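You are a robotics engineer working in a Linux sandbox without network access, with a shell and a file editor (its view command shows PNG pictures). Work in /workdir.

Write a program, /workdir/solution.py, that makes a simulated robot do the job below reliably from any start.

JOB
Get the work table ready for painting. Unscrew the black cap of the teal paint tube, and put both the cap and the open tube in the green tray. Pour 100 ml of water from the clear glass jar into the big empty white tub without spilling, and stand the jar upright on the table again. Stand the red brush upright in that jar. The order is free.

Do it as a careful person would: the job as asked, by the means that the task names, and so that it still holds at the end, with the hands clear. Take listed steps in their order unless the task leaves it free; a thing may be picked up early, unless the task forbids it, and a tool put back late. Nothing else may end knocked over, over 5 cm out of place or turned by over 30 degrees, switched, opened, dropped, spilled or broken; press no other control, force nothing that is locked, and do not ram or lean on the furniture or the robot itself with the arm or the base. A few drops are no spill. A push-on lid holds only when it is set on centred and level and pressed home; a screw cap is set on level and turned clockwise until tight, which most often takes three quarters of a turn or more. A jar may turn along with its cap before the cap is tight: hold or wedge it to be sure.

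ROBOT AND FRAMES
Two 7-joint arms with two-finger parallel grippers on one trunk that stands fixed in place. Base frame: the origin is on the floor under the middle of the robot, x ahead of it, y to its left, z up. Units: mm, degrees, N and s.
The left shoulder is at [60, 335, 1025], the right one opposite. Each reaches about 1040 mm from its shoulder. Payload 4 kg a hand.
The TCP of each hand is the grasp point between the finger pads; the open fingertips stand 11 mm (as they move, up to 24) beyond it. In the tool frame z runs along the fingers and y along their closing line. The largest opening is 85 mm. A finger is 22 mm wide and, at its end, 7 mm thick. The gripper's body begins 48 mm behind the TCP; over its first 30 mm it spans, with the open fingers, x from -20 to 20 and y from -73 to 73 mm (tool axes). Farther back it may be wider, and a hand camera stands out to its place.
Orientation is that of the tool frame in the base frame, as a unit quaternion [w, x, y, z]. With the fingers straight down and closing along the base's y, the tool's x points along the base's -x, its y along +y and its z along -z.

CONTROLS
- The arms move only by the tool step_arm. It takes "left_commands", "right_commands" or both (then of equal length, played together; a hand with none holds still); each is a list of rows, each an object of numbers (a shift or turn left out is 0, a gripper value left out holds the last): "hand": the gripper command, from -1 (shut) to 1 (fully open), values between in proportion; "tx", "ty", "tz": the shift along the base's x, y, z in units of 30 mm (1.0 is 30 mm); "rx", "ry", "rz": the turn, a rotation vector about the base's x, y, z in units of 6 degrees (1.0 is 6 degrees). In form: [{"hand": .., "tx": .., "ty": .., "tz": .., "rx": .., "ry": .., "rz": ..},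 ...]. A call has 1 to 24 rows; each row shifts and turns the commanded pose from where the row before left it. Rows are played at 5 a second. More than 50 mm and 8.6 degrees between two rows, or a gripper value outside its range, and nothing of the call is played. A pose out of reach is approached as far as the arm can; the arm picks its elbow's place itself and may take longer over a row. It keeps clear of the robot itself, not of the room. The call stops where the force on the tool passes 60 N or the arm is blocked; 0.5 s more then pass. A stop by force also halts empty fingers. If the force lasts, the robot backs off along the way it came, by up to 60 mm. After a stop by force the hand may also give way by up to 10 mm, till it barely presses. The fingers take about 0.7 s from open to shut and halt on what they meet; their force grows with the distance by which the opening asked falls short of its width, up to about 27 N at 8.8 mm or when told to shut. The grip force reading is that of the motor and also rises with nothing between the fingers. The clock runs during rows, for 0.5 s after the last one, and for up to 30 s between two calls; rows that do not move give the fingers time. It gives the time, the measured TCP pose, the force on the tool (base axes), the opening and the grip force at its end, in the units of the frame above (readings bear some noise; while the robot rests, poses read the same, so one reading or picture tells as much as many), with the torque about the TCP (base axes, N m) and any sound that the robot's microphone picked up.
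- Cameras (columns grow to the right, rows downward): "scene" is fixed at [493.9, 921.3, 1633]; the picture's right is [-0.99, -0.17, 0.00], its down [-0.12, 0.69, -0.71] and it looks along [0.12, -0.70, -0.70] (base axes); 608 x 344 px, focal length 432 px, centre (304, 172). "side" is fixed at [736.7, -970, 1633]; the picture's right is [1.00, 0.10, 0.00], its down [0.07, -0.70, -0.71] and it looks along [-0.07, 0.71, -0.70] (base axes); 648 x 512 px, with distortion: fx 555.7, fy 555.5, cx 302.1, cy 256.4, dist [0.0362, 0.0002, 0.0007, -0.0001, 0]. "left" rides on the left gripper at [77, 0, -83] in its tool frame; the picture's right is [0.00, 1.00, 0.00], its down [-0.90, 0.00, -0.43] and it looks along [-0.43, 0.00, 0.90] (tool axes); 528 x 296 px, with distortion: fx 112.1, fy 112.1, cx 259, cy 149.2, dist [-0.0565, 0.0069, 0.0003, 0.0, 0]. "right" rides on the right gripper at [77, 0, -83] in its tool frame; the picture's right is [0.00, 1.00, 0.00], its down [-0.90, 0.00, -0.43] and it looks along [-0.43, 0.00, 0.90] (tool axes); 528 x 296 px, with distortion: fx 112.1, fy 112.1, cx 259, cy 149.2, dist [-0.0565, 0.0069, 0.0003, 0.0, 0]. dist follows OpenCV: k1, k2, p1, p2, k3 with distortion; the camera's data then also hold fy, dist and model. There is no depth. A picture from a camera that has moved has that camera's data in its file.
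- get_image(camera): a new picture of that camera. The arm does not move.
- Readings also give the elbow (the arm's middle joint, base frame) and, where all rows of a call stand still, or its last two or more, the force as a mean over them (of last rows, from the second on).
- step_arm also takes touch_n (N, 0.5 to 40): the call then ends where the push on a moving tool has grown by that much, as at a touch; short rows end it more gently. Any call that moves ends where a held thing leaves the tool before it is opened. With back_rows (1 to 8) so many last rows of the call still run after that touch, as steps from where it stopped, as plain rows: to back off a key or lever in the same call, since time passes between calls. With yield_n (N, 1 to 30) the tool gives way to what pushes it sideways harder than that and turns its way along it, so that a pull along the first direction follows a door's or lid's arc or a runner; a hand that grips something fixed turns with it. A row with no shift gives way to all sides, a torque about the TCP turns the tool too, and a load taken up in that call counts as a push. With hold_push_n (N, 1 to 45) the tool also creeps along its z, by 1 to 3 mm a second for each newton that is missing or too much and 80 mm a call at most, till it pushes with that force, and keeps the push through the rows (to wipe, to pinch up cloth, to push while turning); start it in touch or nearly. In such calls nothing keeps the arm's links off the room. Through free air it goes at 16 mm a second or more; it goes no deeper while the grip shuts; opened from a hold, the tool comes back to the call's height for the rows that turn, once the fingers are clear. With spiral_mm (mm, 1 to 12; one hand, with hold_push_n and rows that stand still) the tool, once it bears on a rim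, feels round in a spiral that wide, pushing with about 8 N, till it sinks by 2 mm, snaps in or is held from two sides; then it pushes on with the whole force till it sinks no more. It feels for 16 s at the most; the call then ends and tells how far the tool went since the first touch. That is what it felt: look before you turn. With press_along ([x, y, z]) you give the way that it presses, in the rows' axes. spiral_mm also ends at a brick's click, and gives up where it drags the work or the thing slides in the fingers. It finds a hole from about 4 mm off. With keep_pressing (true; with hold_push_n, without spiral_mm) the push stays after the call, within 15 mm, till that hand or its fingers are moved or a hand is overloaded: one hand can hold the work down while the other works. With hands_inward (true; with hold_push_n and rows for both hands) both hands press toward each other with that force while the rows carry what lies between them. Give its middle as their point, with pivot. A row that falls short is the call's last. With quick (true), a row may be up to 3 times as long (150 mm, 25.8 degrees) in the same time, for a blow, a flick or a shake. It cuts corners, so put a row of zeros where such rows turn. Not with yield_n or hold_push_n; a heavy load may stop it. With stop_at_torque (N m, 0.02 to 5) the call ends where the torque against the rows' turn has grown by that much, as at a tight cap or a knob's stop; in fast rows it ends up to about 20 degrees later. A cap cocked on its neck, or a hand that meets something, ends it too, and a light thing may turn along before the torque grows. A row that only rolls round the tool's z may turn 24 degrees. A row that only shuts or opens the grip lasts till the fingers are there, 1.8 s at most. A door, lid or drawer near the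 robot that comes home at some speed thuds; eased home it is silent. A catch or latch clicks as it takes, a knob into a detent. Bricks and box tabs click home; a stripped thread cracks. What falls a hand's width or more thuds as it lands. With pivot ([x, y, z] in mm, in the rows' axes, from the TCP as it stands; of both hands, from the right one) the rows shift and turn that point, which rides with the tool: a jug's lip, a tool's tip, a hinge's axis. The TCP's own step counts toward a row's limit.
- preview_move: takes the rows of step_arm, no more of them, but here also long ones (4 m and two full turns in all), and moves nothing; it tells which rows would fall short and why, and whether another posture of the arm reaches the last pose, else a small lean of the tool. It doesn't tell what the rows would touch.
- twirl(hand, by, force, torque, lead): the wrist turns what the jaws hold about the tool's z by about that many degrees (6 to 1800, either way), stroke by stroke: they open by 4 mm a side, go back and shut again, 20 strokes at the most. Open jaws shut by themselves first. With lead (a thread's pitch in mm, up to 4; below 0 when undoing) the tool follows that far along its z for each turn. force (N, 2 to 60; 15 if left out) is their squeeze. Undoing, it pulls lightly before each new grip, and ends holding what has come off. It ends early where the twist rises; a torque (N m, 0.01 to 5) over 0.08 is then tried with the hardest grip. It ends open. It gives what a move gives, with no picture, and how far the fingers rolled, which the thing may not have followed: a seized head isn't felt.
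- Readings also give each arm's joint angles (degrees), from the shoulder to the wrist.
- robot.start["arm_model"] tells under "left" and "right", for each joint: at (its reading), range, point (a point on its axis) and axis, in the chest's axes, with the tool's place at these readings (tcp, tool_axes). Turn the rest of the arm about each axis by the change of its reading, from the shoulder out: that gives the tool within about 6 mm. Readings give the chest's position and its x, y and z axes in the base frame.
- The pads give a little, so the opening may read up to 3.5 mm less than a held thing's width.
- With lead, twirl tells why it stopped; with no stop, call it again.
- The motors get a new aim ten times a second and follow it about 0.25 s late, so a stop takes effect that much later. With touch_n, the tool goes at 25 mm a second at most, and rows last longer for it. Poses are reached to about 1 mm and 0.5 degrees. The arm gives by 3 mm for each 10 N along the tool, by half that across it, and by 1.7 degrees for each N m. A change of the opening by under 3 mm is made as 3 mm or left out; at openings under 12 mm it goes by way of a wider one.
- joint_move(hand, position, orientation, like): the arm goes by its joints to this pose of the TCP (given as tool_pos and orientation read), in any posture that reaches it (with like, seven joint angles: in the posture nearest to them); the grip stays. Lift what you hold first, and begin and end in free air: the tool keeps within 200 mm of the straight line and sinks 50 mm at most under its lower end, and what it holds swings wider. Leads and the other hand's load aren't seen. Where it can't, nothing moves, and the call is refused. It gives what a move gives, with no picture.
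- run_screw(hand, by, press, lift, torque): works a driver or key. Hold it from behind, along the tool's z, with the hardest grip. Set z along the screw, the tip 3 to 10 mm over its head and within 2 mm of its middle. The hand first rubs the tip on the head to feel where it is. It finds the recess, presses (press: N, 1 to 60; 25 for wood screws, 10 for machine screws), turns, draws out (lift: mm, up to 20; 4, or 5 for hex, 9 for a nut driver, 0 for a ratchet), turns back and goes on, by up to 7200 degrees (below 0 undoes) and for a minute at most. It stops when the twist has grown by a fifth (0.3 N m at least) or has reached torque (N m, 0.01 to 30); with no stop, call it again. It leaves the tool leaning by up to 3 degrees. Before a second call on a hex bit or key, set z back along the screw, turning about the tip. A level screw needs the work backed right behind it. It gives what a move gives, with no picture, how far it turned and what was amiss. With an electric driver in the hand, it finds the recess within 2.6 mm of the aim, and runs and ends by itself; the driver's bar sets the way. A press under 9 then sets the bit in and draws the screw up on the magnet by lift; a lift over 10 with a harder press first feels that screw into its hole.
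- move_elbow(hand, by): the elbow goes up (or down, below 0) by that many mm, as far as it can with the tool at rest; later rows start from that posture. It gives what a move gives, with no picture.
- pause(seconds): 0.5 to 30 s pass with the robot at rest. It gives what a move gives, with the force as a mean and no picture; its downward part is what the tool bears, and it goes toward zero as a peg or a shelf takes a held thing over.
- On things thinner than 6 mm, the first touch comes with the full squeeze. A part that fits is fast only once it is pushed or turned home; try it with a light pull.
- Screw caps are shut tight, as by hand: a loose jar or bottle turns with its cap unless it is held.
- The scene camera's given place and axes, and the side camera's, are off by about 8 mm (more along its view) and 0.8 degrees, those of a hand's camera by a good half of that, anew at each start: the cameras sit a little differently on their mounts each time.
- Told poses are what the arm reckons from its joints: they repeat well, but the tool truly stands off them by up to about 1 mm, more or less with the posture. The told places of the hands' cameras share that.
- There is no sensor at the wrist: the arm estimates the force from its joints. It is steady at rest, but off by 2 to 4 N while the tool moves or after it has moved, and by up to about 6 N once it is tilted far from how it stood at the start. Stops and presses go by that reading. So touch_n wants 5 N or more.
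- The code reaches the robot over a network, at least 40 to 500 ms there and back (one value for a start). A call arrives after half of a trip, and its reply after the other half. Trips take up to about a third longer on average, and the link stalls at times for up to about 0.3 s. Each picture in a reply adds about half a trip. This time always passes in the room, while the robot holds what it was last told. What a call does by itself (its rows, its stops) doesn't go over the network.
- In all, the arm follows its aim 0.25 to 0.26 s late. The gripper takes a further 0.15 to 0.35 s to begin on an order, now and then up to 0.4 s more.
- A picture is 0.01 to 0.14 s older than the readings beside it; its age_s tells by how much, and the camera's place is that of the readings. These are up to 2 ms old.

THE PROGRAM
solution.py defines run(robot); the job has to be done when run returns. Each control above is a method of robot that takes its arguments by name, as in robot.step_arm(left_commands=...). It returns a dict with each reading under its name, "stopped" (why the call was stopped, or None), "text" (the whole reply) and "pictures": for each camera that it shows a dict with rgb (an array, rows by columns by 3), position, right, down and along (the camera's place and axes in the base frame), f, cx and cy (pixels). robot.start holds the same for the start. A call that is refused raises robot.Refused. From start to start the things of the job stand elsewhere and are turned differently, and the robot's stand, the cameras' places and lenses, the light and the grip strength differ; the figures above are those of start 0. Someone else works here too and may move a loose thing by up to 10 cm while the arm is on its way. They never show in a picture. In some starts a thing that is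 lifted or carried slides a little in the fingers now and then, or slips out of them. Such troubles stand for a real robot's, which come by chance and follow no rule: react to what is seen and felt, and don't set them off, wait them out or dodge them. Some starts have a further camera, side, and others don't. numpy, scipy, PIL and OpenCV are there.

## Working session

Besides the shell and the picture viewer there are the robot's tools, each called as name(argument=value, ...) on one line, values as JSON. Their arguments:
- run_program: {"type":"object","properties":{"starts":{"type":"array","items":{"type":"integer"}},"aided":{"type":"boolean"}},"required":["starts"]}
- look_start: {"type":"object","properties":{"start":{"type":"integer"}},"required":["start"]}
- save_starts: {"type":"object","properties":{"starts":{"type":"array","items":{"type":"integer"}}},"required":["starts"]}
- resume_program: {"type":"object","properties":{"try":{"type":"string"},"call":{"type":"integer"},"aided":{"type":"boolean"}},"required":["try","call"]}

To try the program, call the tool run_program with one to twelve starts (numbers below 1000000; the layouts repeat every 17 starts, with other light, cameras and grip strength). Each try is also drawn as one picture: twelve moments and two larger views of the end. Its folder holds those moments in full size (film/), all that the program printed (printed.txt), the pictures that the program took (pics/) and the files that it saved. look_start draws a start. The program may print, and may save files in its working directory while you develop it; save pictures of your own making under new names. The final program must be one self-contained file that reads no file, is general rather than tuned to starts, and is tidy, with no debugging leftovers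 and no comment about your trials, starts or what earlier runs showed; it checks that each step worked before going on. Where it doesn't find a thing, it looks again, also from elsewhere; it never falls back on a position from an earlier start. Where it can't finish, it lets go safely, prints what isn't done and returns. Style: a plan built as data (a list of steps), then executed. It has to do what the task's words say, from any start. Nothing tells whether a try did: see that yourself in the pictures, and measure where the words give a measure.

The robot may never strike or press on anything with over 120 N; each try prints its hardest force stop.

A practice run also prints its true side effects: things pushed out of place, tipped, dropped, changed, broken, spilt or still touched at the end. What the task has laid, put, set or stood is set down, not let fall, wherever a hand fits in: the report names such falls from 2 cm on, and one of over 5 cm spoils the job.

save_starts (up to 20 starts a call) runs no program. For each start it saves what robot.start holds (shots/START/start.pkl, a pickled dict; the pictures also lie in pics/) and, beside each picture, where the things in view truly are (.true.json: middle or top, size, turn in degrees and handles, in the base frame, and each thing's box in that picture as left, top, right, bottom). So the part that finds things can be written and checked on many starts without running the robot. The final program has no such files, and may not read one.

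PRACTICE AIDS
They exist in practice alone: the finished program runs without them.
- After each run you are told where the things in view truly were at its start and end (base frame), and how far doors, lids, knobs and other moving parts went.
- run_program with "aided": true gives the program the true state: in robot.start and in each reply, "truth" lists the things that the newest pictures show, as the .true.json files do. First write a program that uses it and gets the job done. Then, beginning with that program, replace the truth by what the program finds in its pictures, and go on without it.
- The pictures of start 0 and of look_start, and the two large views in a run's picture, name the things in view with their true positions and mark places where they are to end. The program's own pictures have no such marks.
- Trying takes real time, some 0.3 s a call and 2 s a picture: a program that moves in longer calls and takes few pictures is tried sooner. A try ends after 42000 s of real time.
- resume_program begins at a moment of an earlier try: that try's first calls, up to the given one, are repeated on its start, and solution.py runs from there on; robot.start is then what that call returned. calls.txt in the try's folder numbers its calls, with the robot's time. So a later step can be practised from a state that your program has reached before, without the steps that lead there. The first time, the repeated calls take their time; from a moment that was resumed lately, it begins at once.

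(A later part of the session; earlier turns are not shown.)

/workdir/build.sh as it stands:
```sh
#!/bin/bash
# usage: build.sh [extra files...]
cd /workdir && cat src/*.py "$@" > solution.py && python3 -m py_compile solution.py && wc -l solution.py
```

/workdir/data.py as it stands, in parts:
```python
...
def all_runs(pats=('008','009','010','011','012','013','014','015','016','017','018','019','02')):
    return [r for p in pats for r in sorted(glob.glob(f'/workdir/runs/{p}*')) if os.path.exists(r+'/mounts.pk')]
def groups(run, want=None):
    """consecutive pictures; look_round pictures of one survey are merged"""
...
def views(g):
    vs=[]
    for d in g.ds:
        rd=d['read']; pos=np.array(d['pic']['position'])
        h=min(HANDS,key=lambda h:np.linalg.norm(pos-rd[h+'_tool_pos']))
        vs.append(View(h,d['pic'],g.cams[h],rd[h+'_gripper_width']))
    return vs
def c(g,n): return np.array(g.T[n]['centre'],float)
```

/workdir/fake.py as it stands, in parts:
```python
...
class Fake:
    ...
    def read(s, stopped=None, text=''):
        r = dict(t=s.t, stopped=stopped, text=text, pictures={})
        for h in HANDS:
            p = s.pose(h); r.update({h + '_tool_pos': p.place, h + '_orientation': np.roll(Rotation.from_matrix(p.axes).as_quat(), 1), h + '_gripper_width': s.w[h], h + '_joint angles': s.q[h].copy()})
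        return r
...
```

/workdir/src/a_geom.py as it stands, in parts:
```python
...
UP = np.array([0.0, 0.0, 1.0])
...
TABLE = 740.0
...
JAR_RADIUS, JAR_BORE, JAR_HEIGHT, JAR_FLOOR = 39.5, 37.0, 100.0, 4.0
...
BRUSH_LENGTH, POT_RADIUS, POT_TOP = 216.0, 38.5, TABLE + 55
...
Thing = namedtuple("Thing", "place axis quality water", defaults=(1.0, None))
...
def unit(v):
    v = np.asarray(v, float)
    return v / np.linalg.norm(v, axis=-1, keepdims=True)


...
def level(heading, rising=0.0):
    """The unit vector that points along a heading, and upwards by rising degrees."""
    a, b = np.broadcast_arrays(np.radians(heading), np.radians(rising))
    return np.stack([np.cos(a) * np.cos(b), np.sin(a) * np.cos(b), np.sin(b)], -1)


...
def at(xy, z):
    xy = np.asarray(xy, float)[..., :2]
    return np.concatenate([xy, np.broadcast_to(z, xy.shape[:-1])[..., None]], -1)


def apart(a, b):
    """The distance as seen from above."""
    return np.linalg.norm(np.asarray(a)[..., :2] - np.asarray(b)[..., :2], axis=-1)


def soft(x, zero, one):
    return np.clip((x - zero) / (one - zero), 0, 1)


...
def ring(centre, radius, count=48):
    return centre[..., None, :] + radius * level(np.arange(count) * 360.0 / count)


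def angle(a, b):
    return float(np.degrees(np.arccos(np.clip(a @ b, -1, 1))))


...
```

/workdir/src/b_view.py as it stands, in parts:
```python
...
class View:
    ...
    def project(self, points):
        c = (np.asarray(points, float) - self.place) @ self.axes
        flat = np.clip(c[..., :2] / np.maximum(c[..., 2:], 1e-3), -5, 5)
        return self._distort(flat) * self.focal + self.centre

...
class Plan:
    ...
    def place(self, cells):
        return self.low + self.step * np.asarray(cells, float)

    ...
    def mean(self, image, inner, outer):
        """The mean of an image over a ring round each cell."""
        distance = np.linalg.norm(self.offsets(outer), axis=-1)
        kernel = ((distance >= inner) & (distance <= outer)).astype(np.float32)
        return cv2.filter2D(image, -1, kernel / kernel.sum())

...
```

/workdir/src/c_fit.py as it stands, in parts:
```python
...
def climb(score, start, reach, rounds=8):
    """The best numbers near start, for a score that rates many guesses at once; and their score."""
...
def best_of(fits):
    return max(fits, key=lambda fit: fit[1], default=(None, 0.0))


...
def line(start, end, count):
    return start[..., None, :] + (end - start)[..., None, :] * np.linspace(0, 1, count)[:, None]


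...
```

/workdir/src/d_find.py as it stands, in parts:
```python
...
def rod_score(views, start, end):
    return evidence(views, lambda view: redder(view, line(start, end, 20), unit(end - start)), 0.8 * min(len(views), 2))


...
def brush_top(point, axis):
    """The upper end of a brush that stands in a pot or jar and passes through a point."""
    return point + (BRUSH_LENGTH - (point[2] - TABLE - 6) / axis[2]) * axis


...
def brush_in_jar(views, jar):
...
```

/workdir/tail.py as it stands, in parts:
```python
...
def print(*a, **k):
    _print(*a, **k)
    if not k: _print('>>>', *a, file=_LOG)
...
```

```bash
cd /workdir; grep -n "" runs/015_start106/log.txt | sed -n '/see_held_brush/,$p' | cut -c1-230 | tail -48
```

```text
108:86 t172.4 rows7 move<see_held_brush<stand_brush l[ 581  119 1089] w8.5 g44 F[2 2 0] q[-19  10 -44 117 -76  -4  82]  
109:87 img right look<look<see_held_brush 
110:     find_held_brush [ 582.9  118.5 1144.6] h-56.8 r90.0 q0.87  0.03s
111:     find_jar [431.4 135.6 740. ] h0.0 r90.0 q0.64 w40.1 0.09s
112:88 t176.1 rows11 move<lower_brush<stand_brush l[462 122 944] w8.5 g44 F[2 0 0] q[-49  45 -67 125 -32  14  96]  
113:89 t177.9 rows6 feel<set_down<lower_brush l[462 121 916] w8.5 g44 F[1 1 1] q[-48  50 -66 126 -31   9  98]  
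114:90 t180.3 rows10 feel<set_down<lower_brush l[461 122 902] w8.5 g44 F[1 2 2] q[-47  53 -66 127 -30   7  99] STOP stopped in row 9 (left hand): the force on the tool changed by as much as was asked; the commanded pose now lies o
115:91 t181.7 rows1 grip<open_fingers<lower_brush l[461 122 902] w30.4 g0 F[1 2 1] q[-47  53 -66 127 -30   7  99]  
116:92 t183.4 rows5 move<lower_brush<stand_brush l[434 213 997] w30.4 g0 F[ 1  1 -1] q[-71  38 -73 122 -27  36  95]  
117:93 img left look<look<lower_brush 
118:94 img right look<look<lower_brush 
119:     find_brush [492.2  61.9 937.7] h-54.5 r62.5 q0.79  0.23s
120:>>> The brush leans in the jar by 27 degrees.
121:95 t186.7 rows5 move<close_in<straighten_brush l[472 108 932] w40.3 g0 F[1 1 2] q[-22  29 -44 110 -13  33  59]  
122:96 img left look<look<close_in 
123:97 img right look<look<close_in 
124:     find_brush [478.6  97.5 955.7] h-45.5 r76.1 q0.72  0.21s
125:>>> The brush has moved.
126:98 t189.1 rows4 move<close_in<straighten_brush l[461 138 940] w40.3 g0 F[ 3 -1  1] q[-41  33 -57 118 -21  27  77]  
127:99 img left look<look<close_in 
128:100 img right look<look<close_in 
129:     find_brush [482.8  81.3 949.2] h-53.6 r70.2 q0.76  0.22s
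130:>>> The brush has moved.
131:101 t191.2 rows3 move<close_in<straighten_brush l[463 127 936] w40.3 g0 F[2 1 2] q[-38  34 -57 119 -21  24  76]  
132:102 img left look<look<close_in 
133:103 img right look<look<close_in 
134:     find_brush [484.   83.6 952.8] h-48.6 r73.2 q0.80  0.21s
135:104 t194.7 rows10 feel<grasp<straighten_brush l[473  96 901] w40.3 g0 F[0 1 0] q[-30  39 -52 118 -20  17  74]  
136:105 t196.6 rows1 grip<grasp<straighten_brush l[474  96 901] w7.9 g43 F[0 1 1] q[-30  39 -52 118 -20  17  74]  
137:106 t197.7 rows2 move<straighten_brush l[473  96 912] w7.9 g43 F[ 1  0 -1] q[-30  37 -53 118 -21  19  74]  
138:107 t199.2 rows3 move<lower_brush<straighten_brush l[455 109 917] w7.9 g43 F[ 2  1 -1] q[-46  50 -68 128 -18   5  85]  
139:108 t201.2 rows10 feel<set_down<lower_brush l[454 108 907] w7.9 g43 F[2 1 1] q[-45  51 -67 128 -18   4  86] STOP stopped in row 7 (left hand): the force on the tool changed by as much as was asked; the commanded pose now lies 
140:109 t202.5 rows1 grip<open_fingers<lower_brush l[454 108 907] w30.4 g0 F[2 1 0] q[-45  51 -67 129 -18   3  85]  
141:110 t204.3 rows5 move<lower_brush<straighten_brush l[ 424  196 1000] w30.4 g0 F[1 0 0] q[-73  40 -81 124 -18  31  84]  
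142:111 img left look<look<lower_brush 
143:112 img right look<look<lower_brush 
144:     find_brush [408.2 188.4 957.5] h109.8 r78.3 q0.73  0.21s
145:>>> The brush leans in the jar by 12 degrees.
146:>>> The job is done.
147:END t 204.3
```

View /workdir/runs/015_start106/film.png

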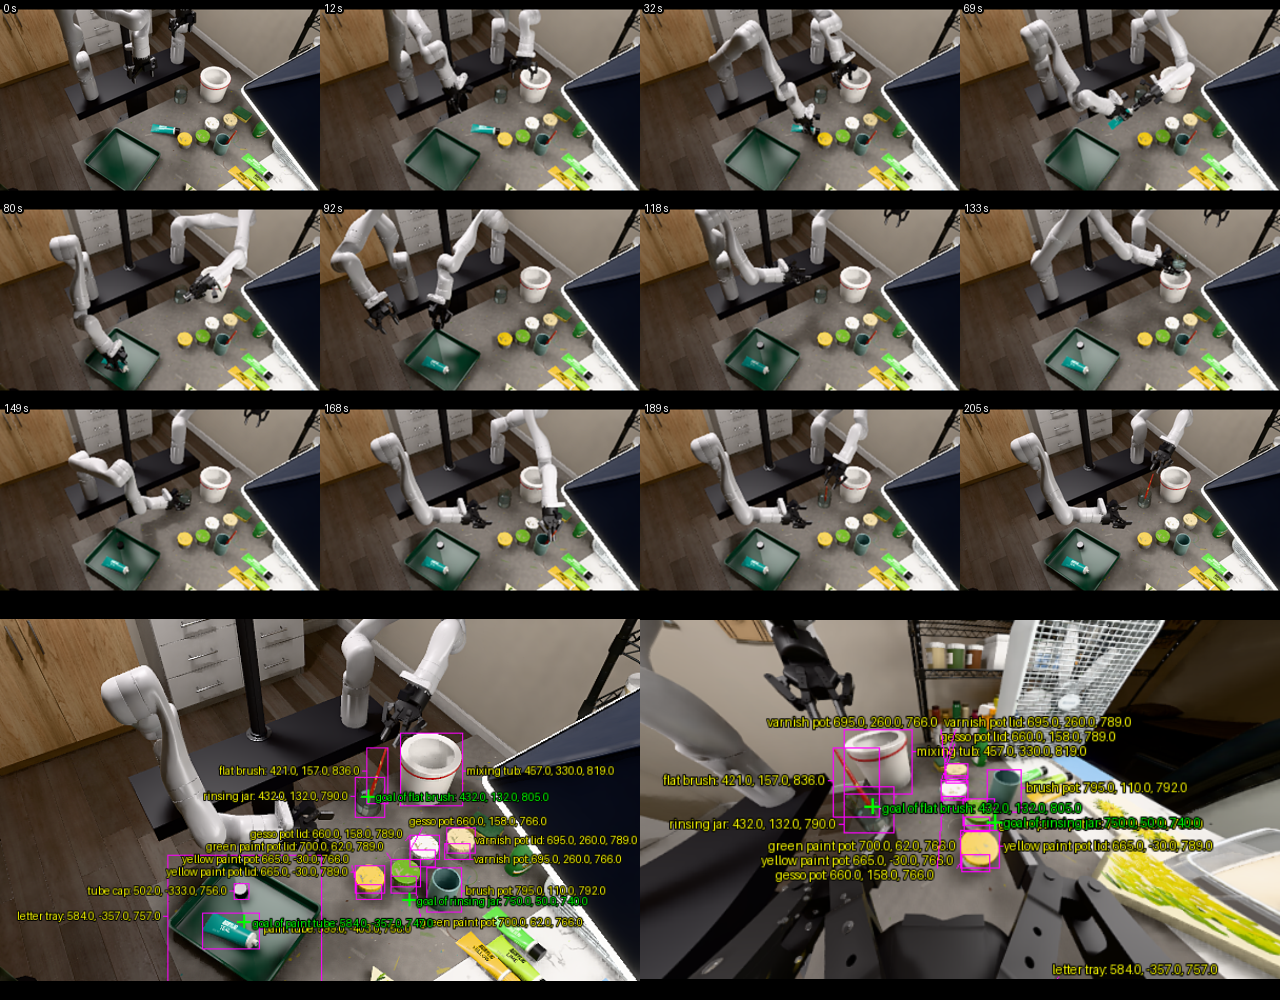

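```bash
cd /workdir && cat > e35.py <<'EOF'
from data import *
rows=[]
for g in groups('/workdir/runs/015_start106',['lower_brush','close_in']):
    if g.ns[0]<93: continue
    ims=[]
    for v in views(g):
        j=g.things['jar'].place; im=cv2.resize(v.rgb.astype(np.uint8),None,fx=3,fy=3,interpolation=cv2.INTER_CUBIC)
        p=(v.project(at(j,880))+0.5)*3
        for z in (740,840):
            for q in (v.project(ring(at(j,z),39.5,12))+0.5)*3: cv2.circle(im,tuple(q.astype(int)),1,(255,255,0),-1)
        x,y=p.astype(int); im=cv2.copyMakeBorder(im,300,300,300,300,cv2.BORDER_CONSTANT)
        ims.append(im[y+60:y+500,x+140:x+460]); print(g.tag,v.hand,v.place.round())
    rows.append(np.vstack(ims))
cv2.imwrite('v/e35.png',np.hstack(rows)[...,::-1])
EOF
python3 e35.py
```

```text
015/106:93 left [ 434.  228. 1109.]
015/106:93 right [ 584. -139. 1052.]
015/106:96 left [ 494.   85. 1041.]
015/106:96 right [ 584. -139. 1052.]
015/106:99 left [ 474.  131. 1052.]
015/106:99 right [ 584. -139. 1052.]
015/106:102 left [ 475.  121. 1048.]
015/106:102 right [ 584. -139. 1053.]
015/106:111 left [ 423.  208. 1113.]
015/106:111 right [ 583. -139. 1053.]
```

View /workdir/v/e35.png

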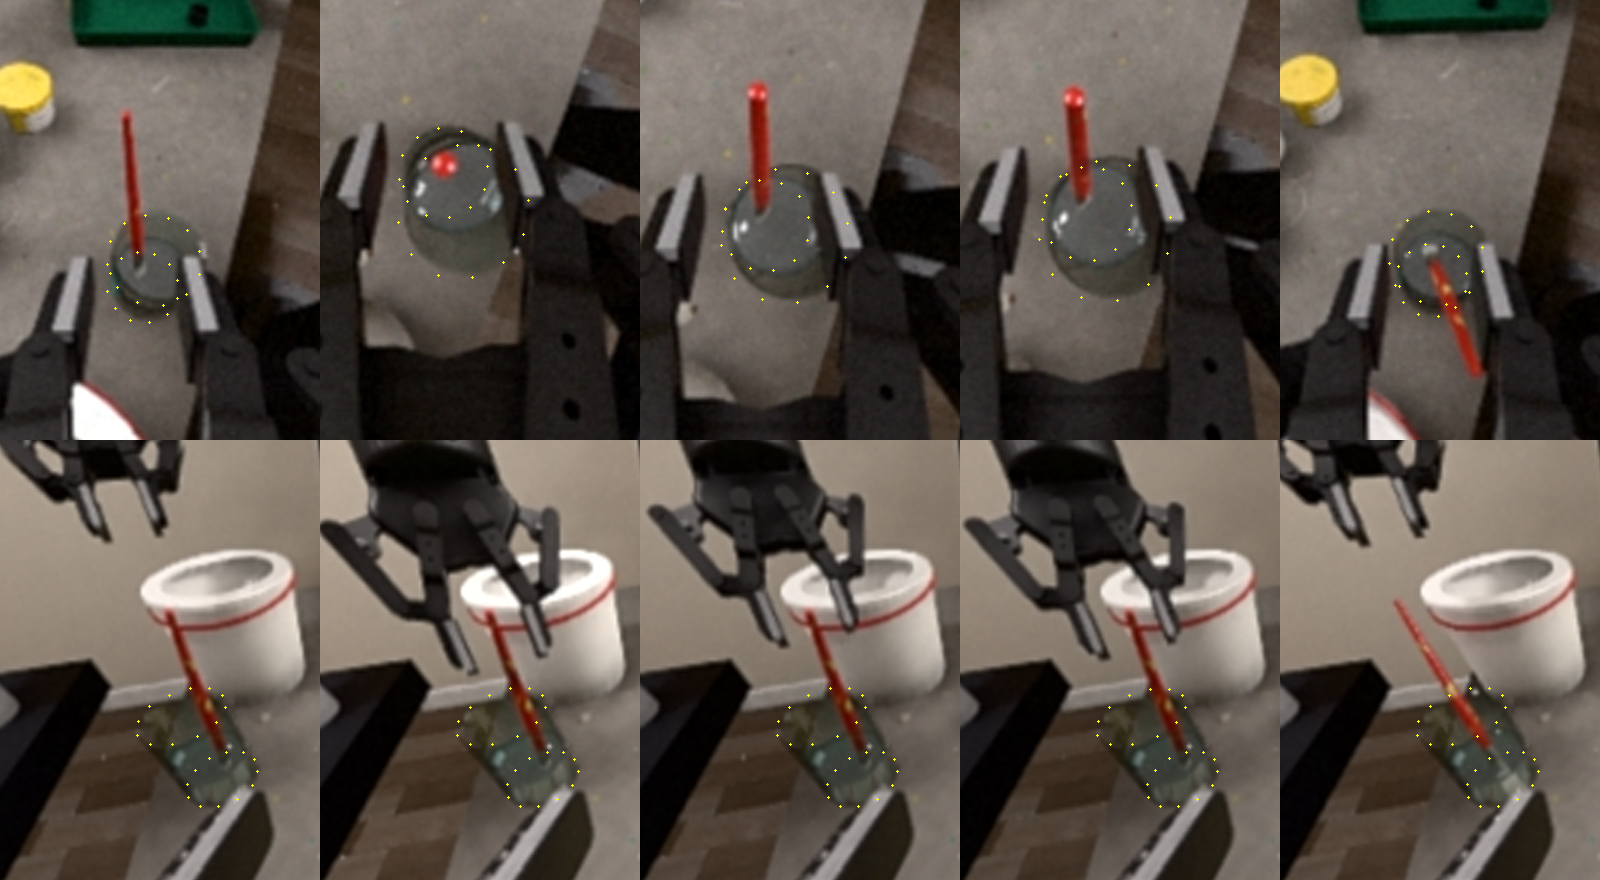

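```bash
cd /workdir && sed -n 30,60p data.py; python3 - <<'EOF'
from data import *
g=groups('/workdir/runs/014_start88',['lower_brush'])[0]
print(g.T['brush'])
g=groups('/workdir/runs/014_start88')[0]
print(g.T['brush'])
EOF
cat runs/015_start106/printed.txt; ls runs/015_start106 | head -5; ls runs/015_start106 | tail -8
```

```text
        rd=d['read']; pos=np.array(d['pic']['position'])
        h=min(HANDS,key=lambda h:np.linalg.norm(pos-rd[h+'_tool_pos']))
        vs.append(View(h,d['pic'],g.cams[h],rd[h+'_gripper_width']))
    return vs
def c(g,n): return np.array(g.T[n]['centre'],float)
{'name': 'flat brush', 'centre': [446.0, -70.0, 835.0], 'size': [14.0, 10.0, 216.0], 'yaw': 34.0, 'tilt': 34, 'foot_top_z': [742.0, 928.0]}
{'name': 'flat brush', 'centre': [821.0, 20.0, 855.0], 'size': [14.0, 10.0, 216.0], 'yaw': 110.0, 'tilt': 8, 'foot_top_z': [748.0, 963.0]}
The jar has given 98 ml.
The brush leans in the jar by 27 degrees.
The brush has moved.
The brush has moved.
The brush leans in the jar by 12 degrees.
The job is done.
calls.txt
film
film.png
log.txt
mounts.pk
p100.pkl
p102.pkl
p103.pkl
p111.pkl
p112.pkl
pics
printed.txt
solution.py
```

```bash
cd /workdir && grep -n "" runs/015_start102/log.txt | sed -n '48,100p' | cut -c1-250
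```

```text
48:38 img right look<look<put_in_tray 
49:     find_tube [ 810.9 -368.4  761. ] h-27.9 r5.0 q0.61  0.05s
50:39 t101.5 rows11 move<make_way<stow_cap r[ 480 -519 1049] w57.2 g0 F[ 0 -2 -2] q[-34  12   6  99 -27  60  72]  
51:40 t104.5 rows10 move<put_in_tray<stow_cap l[ 751 -199  914] w36.8 g39 F[ 1  0 -1] q[ 30  63 -25  43  32  38 -14]  
52:41 img left look<look<put_in_tray 
53:42 img right look<look<put_in_tray 
54:     find_tray [ 829.4 -313.   740. ] h89.6 r0.0 q0.97  0.46s
55:43 t108.3 rows6 move<put_in_tray<stow_cap l[ 761 -205  789] w36.8 g38 F[0 3 0] q[ 30  73 -22  43  36  27 -18]  
56:44 t111.3 rows10 feel<set_down<put_in_tray l[ 762 -206  774] w36.8 g38 F[-2  4  6] q[ 31  75 -21  43  36  26 -19]  
57:45 t113.4 rows1 grip<open_fingers<put_in_tray l[ 763 -206  773] w58.8 g0 F[ 0  2 -2] q[ 31  75 -21  43  36  26 -19]  
58:46 t115.5 rows6 move<put_in_tray<stow_cap l[ 739 -189  920] w58.8 g0 F[-2  1 -2] q[ 29  60 -24  48  32  36 -16]  
59:>>> Setback in 'put the cap in the tray': the left hand fell short (None).
60:47 t117.5 pause take_note_of_losses<regroup   
61:48 t119.0 rows1 grip<open_fingers<lift_clear l[ 739 -190  920] w81.5 g0 F[-1  2 -2] q[ 29  60 -24  48  32  36 -16]  
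62:49 t121.3 rows7 lift_clear<regroup l[ 709 -166 1029] w81.5 g0 F[-2  3 -2] q[ 26  50 -28  50  31  45 -15]  
63:50 t122.8 rows1 grip<open_fingers<lift_clear r[ 480 -520 1049] w79.2 g0 F[ 0 -2 -2] q[-34  12   6  98 -27  60  71]  
64:51 t124.8 rows5 lift_clear<regroup r[ 456 -529 1104] w79.2 g0 F[ 0 -2 -1] q[-36   8   8  93 -25  70  70]  
65:52 t127.7 joint_move swing<regroup l[ 560  340 1060] w81.5 g0 F[ 0  0 -1] q[ 6 15  9 88 -2 62 -2]  
66:53 t132.4 joint_move swing<regroup r[ 561 -340 1060] w79.2 g0 F[-1 -1  0] q[ 6 16  9 87 -2 62 -2]  
67:54 t133.8 rows2 move<look_round<regroup l[ 560  340 1060] w81.5 g0 F[-2  0 -2] q[ 6 16  9 87 -2 62 -2] r[ 559 -340 1060] w79.2 g0 F[-1 -1 -1] q[ 7 16  9 88 -2 62 -2]  
68:55 img left look<look<look_round 
69:56 img right look<look<look_round 
70:57 t137.8 rows9 move<look_round<regroup l[ 620  189 1030] w81.5 g0 F[-2  3 -2] q[  0  28 -10  76 -11  63  51] r[ 621 -190 1030] w79.2 g0 F[-2 -2 -1] q[  0  28 -10  76 -11  63  51]  
71:58 img left look<look<look_round 
72:59 img right look<look<look_round 
73:60 t141.4 rows7 move<look_round<regroup l[ 470  190 1010] w81.5 g0 F[ 0  0 -1] q[ 32   9  13 106   1  50 -10] r[ 469 -190 1011] w79.2 g0 F[-1 -1  0] q[ 31   9  12 106   1  51 -10]  
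74:61 img left look<look<look_round 
75:62 img right look<look<look_round 
76:     find_tray [ 829.4 -310.1  740. ] h89.7 r0.0 q1.06  1.33s
77:     find_tray [ 829.4 -309.7  740. ] h89.8 r0.0 q1.06  0.36s
78:     find_tub [589.2 448.5 740. ] h0.0 r90.0 q0.82  0.12s
79:     find_tub [589.2 448.7 740. ] h0.0 r90.0 q0.82  0.13s
80:     find_jar [639.   28.6 740. ] h0.0 r90.0 q0.70 w62.0 0.34s
81:     find_jar [639.   28.6 740. ] h0.0 r90.0 q0.60 w62.0 0.80s
82:     find_tube [ 808.  -370.4  761. ] h-28.6 r5.0 q0.77  0.23s
83:     find_tube [ 807.9 -370.4  761. ] h-28.8 r5.0 q0.77  0.26s
84:     find_brush [933.   73.8 960. ] h21.4 r82.3 q0.74  0.20s
85:     find_brush [932.5  73.7 960.2] h22.3 r82.6 q0.73  0.28s
86:     find_cap [ 789.3 -221.6  759.2] h0.0 r90.0 q0.71  0.06s
87:     find_cap [ 789.3 -221.8  759.2] h0.0 r90.0 q0.71  0.74s
88:63 t151.2 rows9 move<make_way<pour l[ 481  519 1051] w81.5 g0 F[-2  0 -1] q[-22  11  20  99 -30  61  74]  
89:64 t155.0 joint_move swing<pour l[ 380  619 1120] w81.5 g0 F[ 1  2 -1] q[-54  29  19  69 -40 110 128]  
90:65 t156.3 rows2 move<take_jar<pour r[ 469 -190 1011] w79.2 g0 F[ 0 -1  0] q[ 31   9  12 106   1  51 -10]  
91:66 t162.7 joint_move swing<take_jar<pour r[ 572  -57 1006] w79.2 g0 F[-1  0 -2] q[  6  29  -2 126  56 -53 -22]  
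92:67 t164.6 rows4 move<close_in<take_jar r[584 -42 879] w85.2 g0 F[-2 -2 -1] q[  9  50   0 125  44 -66  -4]  
93:68 img right look<look<close_in 
94:     find_jar [639.6  31.  740. ] h0.0 r90.0 q0.63 w62.0 0.07s
95:69 t166.8 rows3 move<close_in<take_jar r[601 -19 819] w85.2 g0 F[ 0 -1 -1] q[ 12  60   0 119  40 -69  -1]  
96:70 img right look<look<close_in 
97:     find_jar [639.9  31.2 740. ] h0.0 r90.0 q0.61 w62.0 0.08s
98:71 t169.9 rows7 feel<gauge<take_jar r[620   5 808] w85.2 g0 F[-1 -2 -1] q[ 14  61  -1 114  38 -65  -2]  
99:72 img right look<look<gauge 
100:73 t172.8 rows7 feel<gauge<take_jar r[637  27 799] w85.2 g0 F[-3 -1 -2] q[ 16  63  -2 109  37 -62  -4]  
```

```bash
cd /workdir && grep -h "feel<set_down<put_in_tray l" -A2 runs/015_start1*/log.txt | cut -c1-200 | head -40; sed -n 43,47p runs/015_start102/calls.txt | cut -c1-400
```

```text
44 t111.3 rows10 feel<set_down<put_in_tray l[ 762 -206  774] w36.8 g38 F[-2  4  6] q[ 31  75 -21  43  36  26 -19]  
45 t113.4 rows1 grip<open_fingers<put_in_tray l[ 763 -206  773] w58.8 g0 F[ 0  2 -2] q[ 31  75 -21  43  36  26 -19]  
46 t115.5 rows6 move<put_in_tray<stow_cap l[ 739 -189  920] w58.8 g0 F[-2  1 -2] q[ 29  60 -24  48  32  36 -16]  
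--
44 t93.8 rows10 feel<set_down<put_in_tray l[ 713 -211  777] w36.3 g38 F[ 0 -2 -1] q[ 32  74 -27  38  34  42 -13] STOP stopped in row 9 (left hand): the force on the tool changed by as much as was aske
45 t95.0 rows1 grip<open_fingers<put_in_tray l[ 713 -211  777] w58.3 g0 F[ 0 -2 -2] q[ 32  74 -27  38  34  42 -13]  
46 t97.0 rows6 move<put_in_tray<stow_cap l[ 695 -198  932] w58.3 g0 F[ 0 -2 -2] q[ 32  61 -28  39  30  54 -11]  
--
44 t94.7 rows10 feel<set_down<put_in_tray l[ 622 -319  775] w36.9 g36 F[0 0 1] q[ 42  77 -28  33  35  45 -12] STOP stopped in row 8 (left hand): the force on the tool changed by as much as was asked; 
45 t96.1 rows1 grip<open_fingers<put_in_tray l[ 621 -318  775] w59.5 g0 F[0 0 1] q[ 42  76 -28  34  35  44 -12]  
46 t98.1 rows6 move<put_in_tray<stow_cap l[ 609 -303  932] w59.5 g0 F[0 0 1] q[ 42  64 -29  32  31  58 -10]  
--
44 t107.4 rows10 feel<set_down<put_in_tray l[ 507 -383  774] w36.9 g21 F[0 2 3] q[ 49  74 -29  42  39  40 -16] STOP stopped in row 10 (left hand): the force on the tool changed by as much as was asked
45 t108.9 rows1 grip<open_fingers<put_in_tray l[ 507 -383  774] w58.8 g0 F[0 2 2] q[ 49  74 -29  42  39  40 -16]  
46 t111.7 rows6 move<put_in_tray<stow_cap l[ 496 -365  931] w58.8 g0 F[-1  0  1] q[ 48  61 -32  41  34  54 -13]  
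--
44 t97.2 rows10 feel<set_down<put_in_tray l[ 486 -321  775] w36.4 g43 F[ 1 -1  1] q[ 46  64 -24  64  41  28 -26] STOP stopped in row 10 (left hand): the force on the tool changed by as much as was ask
45 t98.7 rows1 grip<open_fingers<put_in_tray l[ 486 -321  775] w58.3 g0 F[ 2 -1  1] q[ 46  64 -24  64  41  28 -26]  
46 t100.6 rows6 move<put_in_tray<stow_cap l[ 474 -303  932] w58.3 g0 F[2 1 0] q[ 43  50 -30  63  34  43 -20]  
--
44 t98.2 rows10 feel<set_down<put_in_tray l[ 603 -403  776] w36.5 g32 F[-1  0  0] q[ 48  81 -27  29  37  34 -13] STOP stopped in row 10 (left hand): the force on the tool changed by as much as was ask
45 t99.4 rows1 grip<open_fingers<put_in_tray l[ 603 -403  776] w58.3 g0 F[-1  1 -1] q[ 48  81 -27  28  37  34 -13]  
46 t101.2 rows6 move<put_in_tray<stow_cap l[ 587 -380  929] w58.3 g0 F[-1  2 -2] q[ 46  66 -28  35  34  44 -12]  
--
44 t103.5 rows10 feel<set_down<put_in_tray l[ 722 -160  776] w36.4 g31 F[0 1 2] q[ 28  70 -25  49  36  37 -18] STOP stopped in row 10 (left hand): the force on the tool changed by as much as was asked
45 t104.8 rows1 grip<open_fingers<put_in_tray l[ 722 -160  776] w58.4 g0 F[0 1 1] q[ 28  70 -25  49  36  36 -18]  
46 t106.8 rows6 move<put_in_tray<stow_cap l[ 705 -147  933] w58.4 g0 F[0 1 0] q[ 26  57 -28  48  31  50 -14]  
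--
44 t106.4 rows10 feel<set_down<put_in_tray l[ 660 -264  773] w36.3 g38 F[0 2 1] q[ 36  74 -30  40  39  42 -16] STOP stopped in row 10 (left hand): the force on the tool changed by as much as was asked
45 t108.0 rows1 grip<open_fingers<put_in_tray l[ 658 -264  773] w58.4 g0 F[0 0 0] q[ 36  74 -30  40  39  41 -16]  
46 t110.8 rows6 move<put_in_tray<stow_cap l[ 646 -250  932] w58.4 g0 F[ 0  1 -1] q[ 36  62 -32  39  34  55 -12]  
--
44 t96.0 rows10 feel<set_down<put_in_tray l[ 711 -212  776] w36.8 g34 F[1 0 2] q[ 32  74 -28  39  36  42 -14] STOP stopped in row 10 (left hand): the force on the tool changed by as much as was asked;
45 t97.6 rows1 grip<open_fingers<put_in_tray l[ 710 -212  776] w58.9 g0 F[1 0 2] q[ 32  74 -28  39  36  42 -15]  
46 t99.5 rows6 move<put_in_tray<stow_cap l[ 695 -199  933] w58.9 g0 F[0 0 1] q[ 32  62 -30  38  32  55 -12]  
--
44 t103.0 rows11 feel<set_down<put_in_tray l[ 709 -263  776] w36.4 g32 F[-2  0  1] q[ 36  74 -21  44  36  26 -20] STOP stopped in row 10 (left hand): the force on the tool changed by as much as was as
45 t104.6 rows1 grip<open_fingers<put_in_tray l[ 709 -263  776] w58.4 g0 F[-2  0  0] q[ 36  74 -21  44  36  26 -20]  
46 t106.7 rows6 move<put_in_tray<stow_cap l[ 690 -244  929] w58.4 g0 F[-2 -1 -2] q[ 34  59 -24  50  32  35 -16]  
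--
43 108.3 s step_arm
44 111.3 s step_arm
45 113.4 s step_arm
46 115.5 s step_arm
47 117.5 s pause
```

```bash
cd /workdir && cp -r src src_bak6 && cat > e36.py <<'EOF'
from data import *
import re
from multiprocessing import Pool
def new(views, jar):
    def rod(g):
        axis = unit(at(g[:, 2:], 1))
        return brush_top(at(jar.place[:2] + g[:, :2], TABLE + JAR_HEIGHT), axis), axis

    def score(g):
        top, axis = rod(g)
        ending = rod_score(views, top - 24 * axis, top - 2 * axis) - rod_score(views, top + 2 * axis, top + 24 * axis)
        astray = soft(apart(top - BRUSH_LENGTH * axis, jar.place), JAR_BORE, 2 * JAR_BORE)
        return (rod_score(views, top - 130 * axis, top) + W * ending) / (1+W) - astray

    g, quality = best_of(climb(score, [*(28 * way), *(lean * way)], [6, 6, 0.1, 0.1], 5)
                         for way in level(np.arange(0, 360, 30))[:, :2] for lean in (0.15, 0.55))
    g, quality = climb(score, g, [2, 2, 0.04, 0.04], 5)
    return Thing(*(x[0] for x in rod(g[None])), quality)
W=float(sys.argv[2])
FIN={102:(702,12,852),103:(629,88,851),104:(662,13,852),105:(463,-60,851),106:(421,157,836),107:(620,68,851),108:(620,146,851),109:(476,45,852),110:(513,52,852),111:(528,9,852),112:(576,-1,851),113:(573,22,852)}
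def one(r):
    out=[]
    gs=[g for g in groups(r) if len(g.ns)==2 and 'jar' in g.things and 'brush' in g.things and not g.loads and apart(g.things['brush'].place,g.things['jar'].place)<120 and g.things['brush'].axis[2]>0.7 and g.ns[0]>70]
    for g in gs:
        vs=views(g); j=g.things['jar']
        if 'brush' in g.T: cen=c(g,'brush'); tilt=g.T['brush'].get('tilt',0)
        elif g is gs[-1]: cen=np.array(FIN[int(r.split('start')[1])],float); tilt=-1
        else: cen=np.zeros(3); tilt=-2
        if tilt>40: continue
        o,n=brush_in_jar(vs,j),new(vs,j)
        out.append((g.tag,tilt,[(angle(b.axis,UP),np.linalg.norm(b.place-108*b.axis-cen),b.quality) for b in (o,n)]))
    return out
R=sum(Pool(2).map(one,all_runs(sys.argv[1].split(','))),[])
for t,tilt,(o,n) in R:
    if tilt<0 or abs(o[0]-tilt)>4 or abs(n[0]-tilt)>3 or n[2]<0.5: print(t,tilt,'old %.0f %.0f q%.2f'%o,'new %.0f %.0f q%.2f'%n)
A=np.array([[o[0]-tilt,n[0]-tilt,o[1],n[1],o[2],n[2]] for t,tilt,(o,n) in R if tilt>=0]); np.set_printoptions(precision=2); print(len(A),A.mean(0),A.std(0),A.min(0),A.max(0))
EOF
./build.sh; time python3 e36.py 011,013,014,015 0.5
```

```text
1577 solution.pymultiprocessing.pool.RemoteTraceback: 
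"""
Traceback (most recent call last):
  File "/workdir/e36.py", line 30, in one
    o,n=brush_in_jar(vs,j),new(vs,j)
                           ~~~^^^^^^
  File "/workdir/e36.py", line 18, in new
    return Thing(*(x[0] for x in rod(g[None])), quality)
                                 ~~~^^^^^^^^^
  File "/workdir/e36.py", line 7, in rod
    return brush_top(at(jar.place[:2] + g[:, :2], TABLE + JAR_HEIGHT), axis), axis
           ~~~~~~~~~^^^^^^^^^^^^^^^^^^^^^^^^^^^^^^^^^^^^^^^^^^^^^^^^^^^^^^^^
  File "<string>", line 597, in brush_top
IndexError: index 2 is out of bounds for axis 0 with size 1
"""

The above exception was the direct cause of the following exception:

Traceback (most recent call last):
  File "/workdir/e36.py", line 33, in <module>
    R=sum(Pool(2).map(one,all_runs(sys.argv[1].split(','))),[])
          ~~~~~~~~~~~^^^^^^^^^^^^^^^^^^^^^^^^^^^^^^^^^^^^^^
IndexError: index 2 is out of bounds for axis 0 with size 1

real	0m4.217s
user	0m7.478s
sys	0m0.418s
```

```bash
cd /workdir && sed -i 's|return point + (BRUSH_LENGTH - (point\[2\] - TABLE - 6) / axis\[2\]) \* axis|return point + (BRUSH_LENGTH - (point[..., 2:] - TABLE - 6) / axis[..., 2:]) * axis|' src/d_find.py && ./build.sh && time python3 e36.py 011,013,014,015 0.5
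```

```text
1577 solution.py
011/48:104 14 old 4 11 q0.85 new 18 8 q0.75
011/54:86 10 old 11 14 q0.82 new 22 11 q0.74
011/58:112 10 old 6 4 q0.84 new 11 3 q0.79
011/60:85 10 old 5 8 q0.84 new 13 6 q0.77
011/61:85 9 old 10 1 q0.81 new 15 9 q0.71
013/76:79 3 old 2 4 q0.82 new 6 8 q0.77
013/76:82 3 old 2 4 q0.82 new 6 7 q0.77
013/76:85 3 old 11 1 q0.83 new 6 5 q0.78
013/78:78 7 old 7 3 q0.75 new 11 2 q0.62
013/78:81 7 old 6 2 q0.75 new 11 2 q0.61
013/78:84 7 old 7 7 q0.83 new 10 2 q0.71
013/80:81 6 old 2 4 q0.82 new 9 8 q0.69
013/80:84 6 old 3 4 q0.82 new 10 5 q0.71
013/81:91 14 old 19 21 q0.79 new 15 4 q0.74
013/81:94 14 old 19 21 q0.79 new 15 4 q0.74
013/82:72 33 old 38 15 q0.86 new 32 1 q0.79
013/82:81 0 old 1 6 q0.79 new 7 9 q0.69
013/82:84 0 old 3 5 q0.80 new 5 9 q0.67
013/83:79 10 old 2 10 q0.86 new 11 3 q0.70
013/83:82 10 old 2 10 q0.86 new 7 10 q0.70
013/83:85 10 old 8 7 q0.89 new 14 7 q0.77
013/84:84 33 old 31 3 q0.71 new 29 9 q0.68
014/88:97 34 old 38 12 q0.74 new 35 2 q0.69
014/88:109 34 old 18 36 q0.42 new 23 30 q0.30
014/89:97 11 old 6 4 q0.84 new 11 2 q0.75
014/93:97 8 old 7 10 q0.87 new 12 10 q0.77
015/102:107 -1 old 5 2 q0.73 new 5 2 q0.77
015/103:93 -1 old 8 2 q0.90 new 8 2 q0.81
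015/104:93 -1 old 6 3 q0.56 new 4 2 q0.60
015/105:93 -1 old 18 3 q0.83 new 7 4 q0.75
015/106:93 -2 old 27 966 q0.79 new 28 965 q0.64
015/106:96 -2 old 14 974 q0.72 new 16 972 q0.64
015/106:99 -2 old 20 971 q0.76 new 14 974 q0.65
015/106:102 -2 old 17 973 q0.80 new 12 975 q0.66
015/106:111 -1 old 12 20 q0.73 new 30 9 q0.71
015/107:93 -1 old 6 3 q0.83 new 7 2 q0.79
015/108:93 -1 old 10 4 q0.82 new 10 4 q0.75
015/109:93 -1 old 9 14 q0.84 new 4 13 q0.73
015/110:93 -1 old 4 10 q0.78 new 11 8 q0.71
015/111:93 -1 old 7 8 q0.74 new 6 3 q0.63
015/112:93 -1 old 8 3 q0.85 new 11 2 q0.80
015/113:93 -1 old 6 3 q0.87 new 8 5 q0.84
73 [-0.3   1.03  5.98  4.18  0.81  0.73] [3.51 2.86 5.7  3.96 0.07 0.07] [-16.37 -11.45   0.96   0.49   0.42   0.3 ] [ 8.07 11.75 36.29 29.63  0.89  0.86]
real	0m40.866s
user	1m17.191s
sys	0m1.881s
```

```bash
cd /workdir && cat > e37.py <<'EOF'
from data import *
import sys; sys.argv=['x','none','0.5']
src=open('e36.py').read().split("W=float")[0]; exec(src); W=0.5
gs={g.ns[0]:g for g in groups('/workdir/runs/015_start106')}
j=gs[93].things['jar']; print(j.place, gs[93].mounts)
for combo in ([93],[93,96],[93,99],[93,102],[93,96,99,102]):
    vs=views(gs[93])+[views(gs[k])[0] for k in combo[1:]]
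    for f in (brush_in_jar,new):
        b=f(vs,j); print(combo,f.__name__,b.place,'%.0f q%.2f'%(angle(b.axis,UP),b.quality))
best=new(vs,j); bad=new(views(gs[93]),j); ims=[]
for v in views(gs[93]):
    im=cv2.resize(v.rgb.astype(np.uint8),None,fx=6,fy=6,interpolation=cv2.INTER_CUBIC)
    for b,col in ((best,(0,255,0)),(bad,(0,100,255))):
        for q in (v.project(line(b.place,b.place-216*b.axis,10))+0.5)*6: cv2.circle(im,tuple(q.astype(int)),2,col,-1)
    x,y=((v.project(at(j.place,880))+0.5)*6).astype(int); ims.append(im[y-300:y+260,x-200:x+200])
cv2.imwrite('v/e37.png',np.hstack(ims)[...,::-1])
EOF
python3 e37.py
```

```text
[432.23 133.88 740.  ] {'left': array([-0.01, -4.28,  1.33, -0.04,  0.46, -0.33]), 'right': array([ 3.69,  1.11, 11.37, -0.  ,  0.01, -0.46])}
[93] brush_in_jar [492.21  61.92 937.67] 27 q0.79
[93] new [482.99  76.71 935.96] 28 q0.64
[93, 96] brush_in_jar [478.35  95.98 956.68] 13 q0.75
[93, 96] new [479.21  95.06 952.91] 17 q0.68
[93, 99] brush_in_jar [482.64  81.76 952.16] 17 q0.79
[93, 99] new [478.32  95.19 956.25] 13 q0.69
[93, 102] brush_in_jar [482.    86.15 954.33] 15 q0.80
[93, 102] new [479.21  94.47 956.22] 13 q0.69
[93, 96, 99, 102] brush_in_jar [477.17  96.84 957.88] 11 q0.82
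[93, 96, 99, 102] new [478.07  94.07 953.  ] 17 q0.74
```

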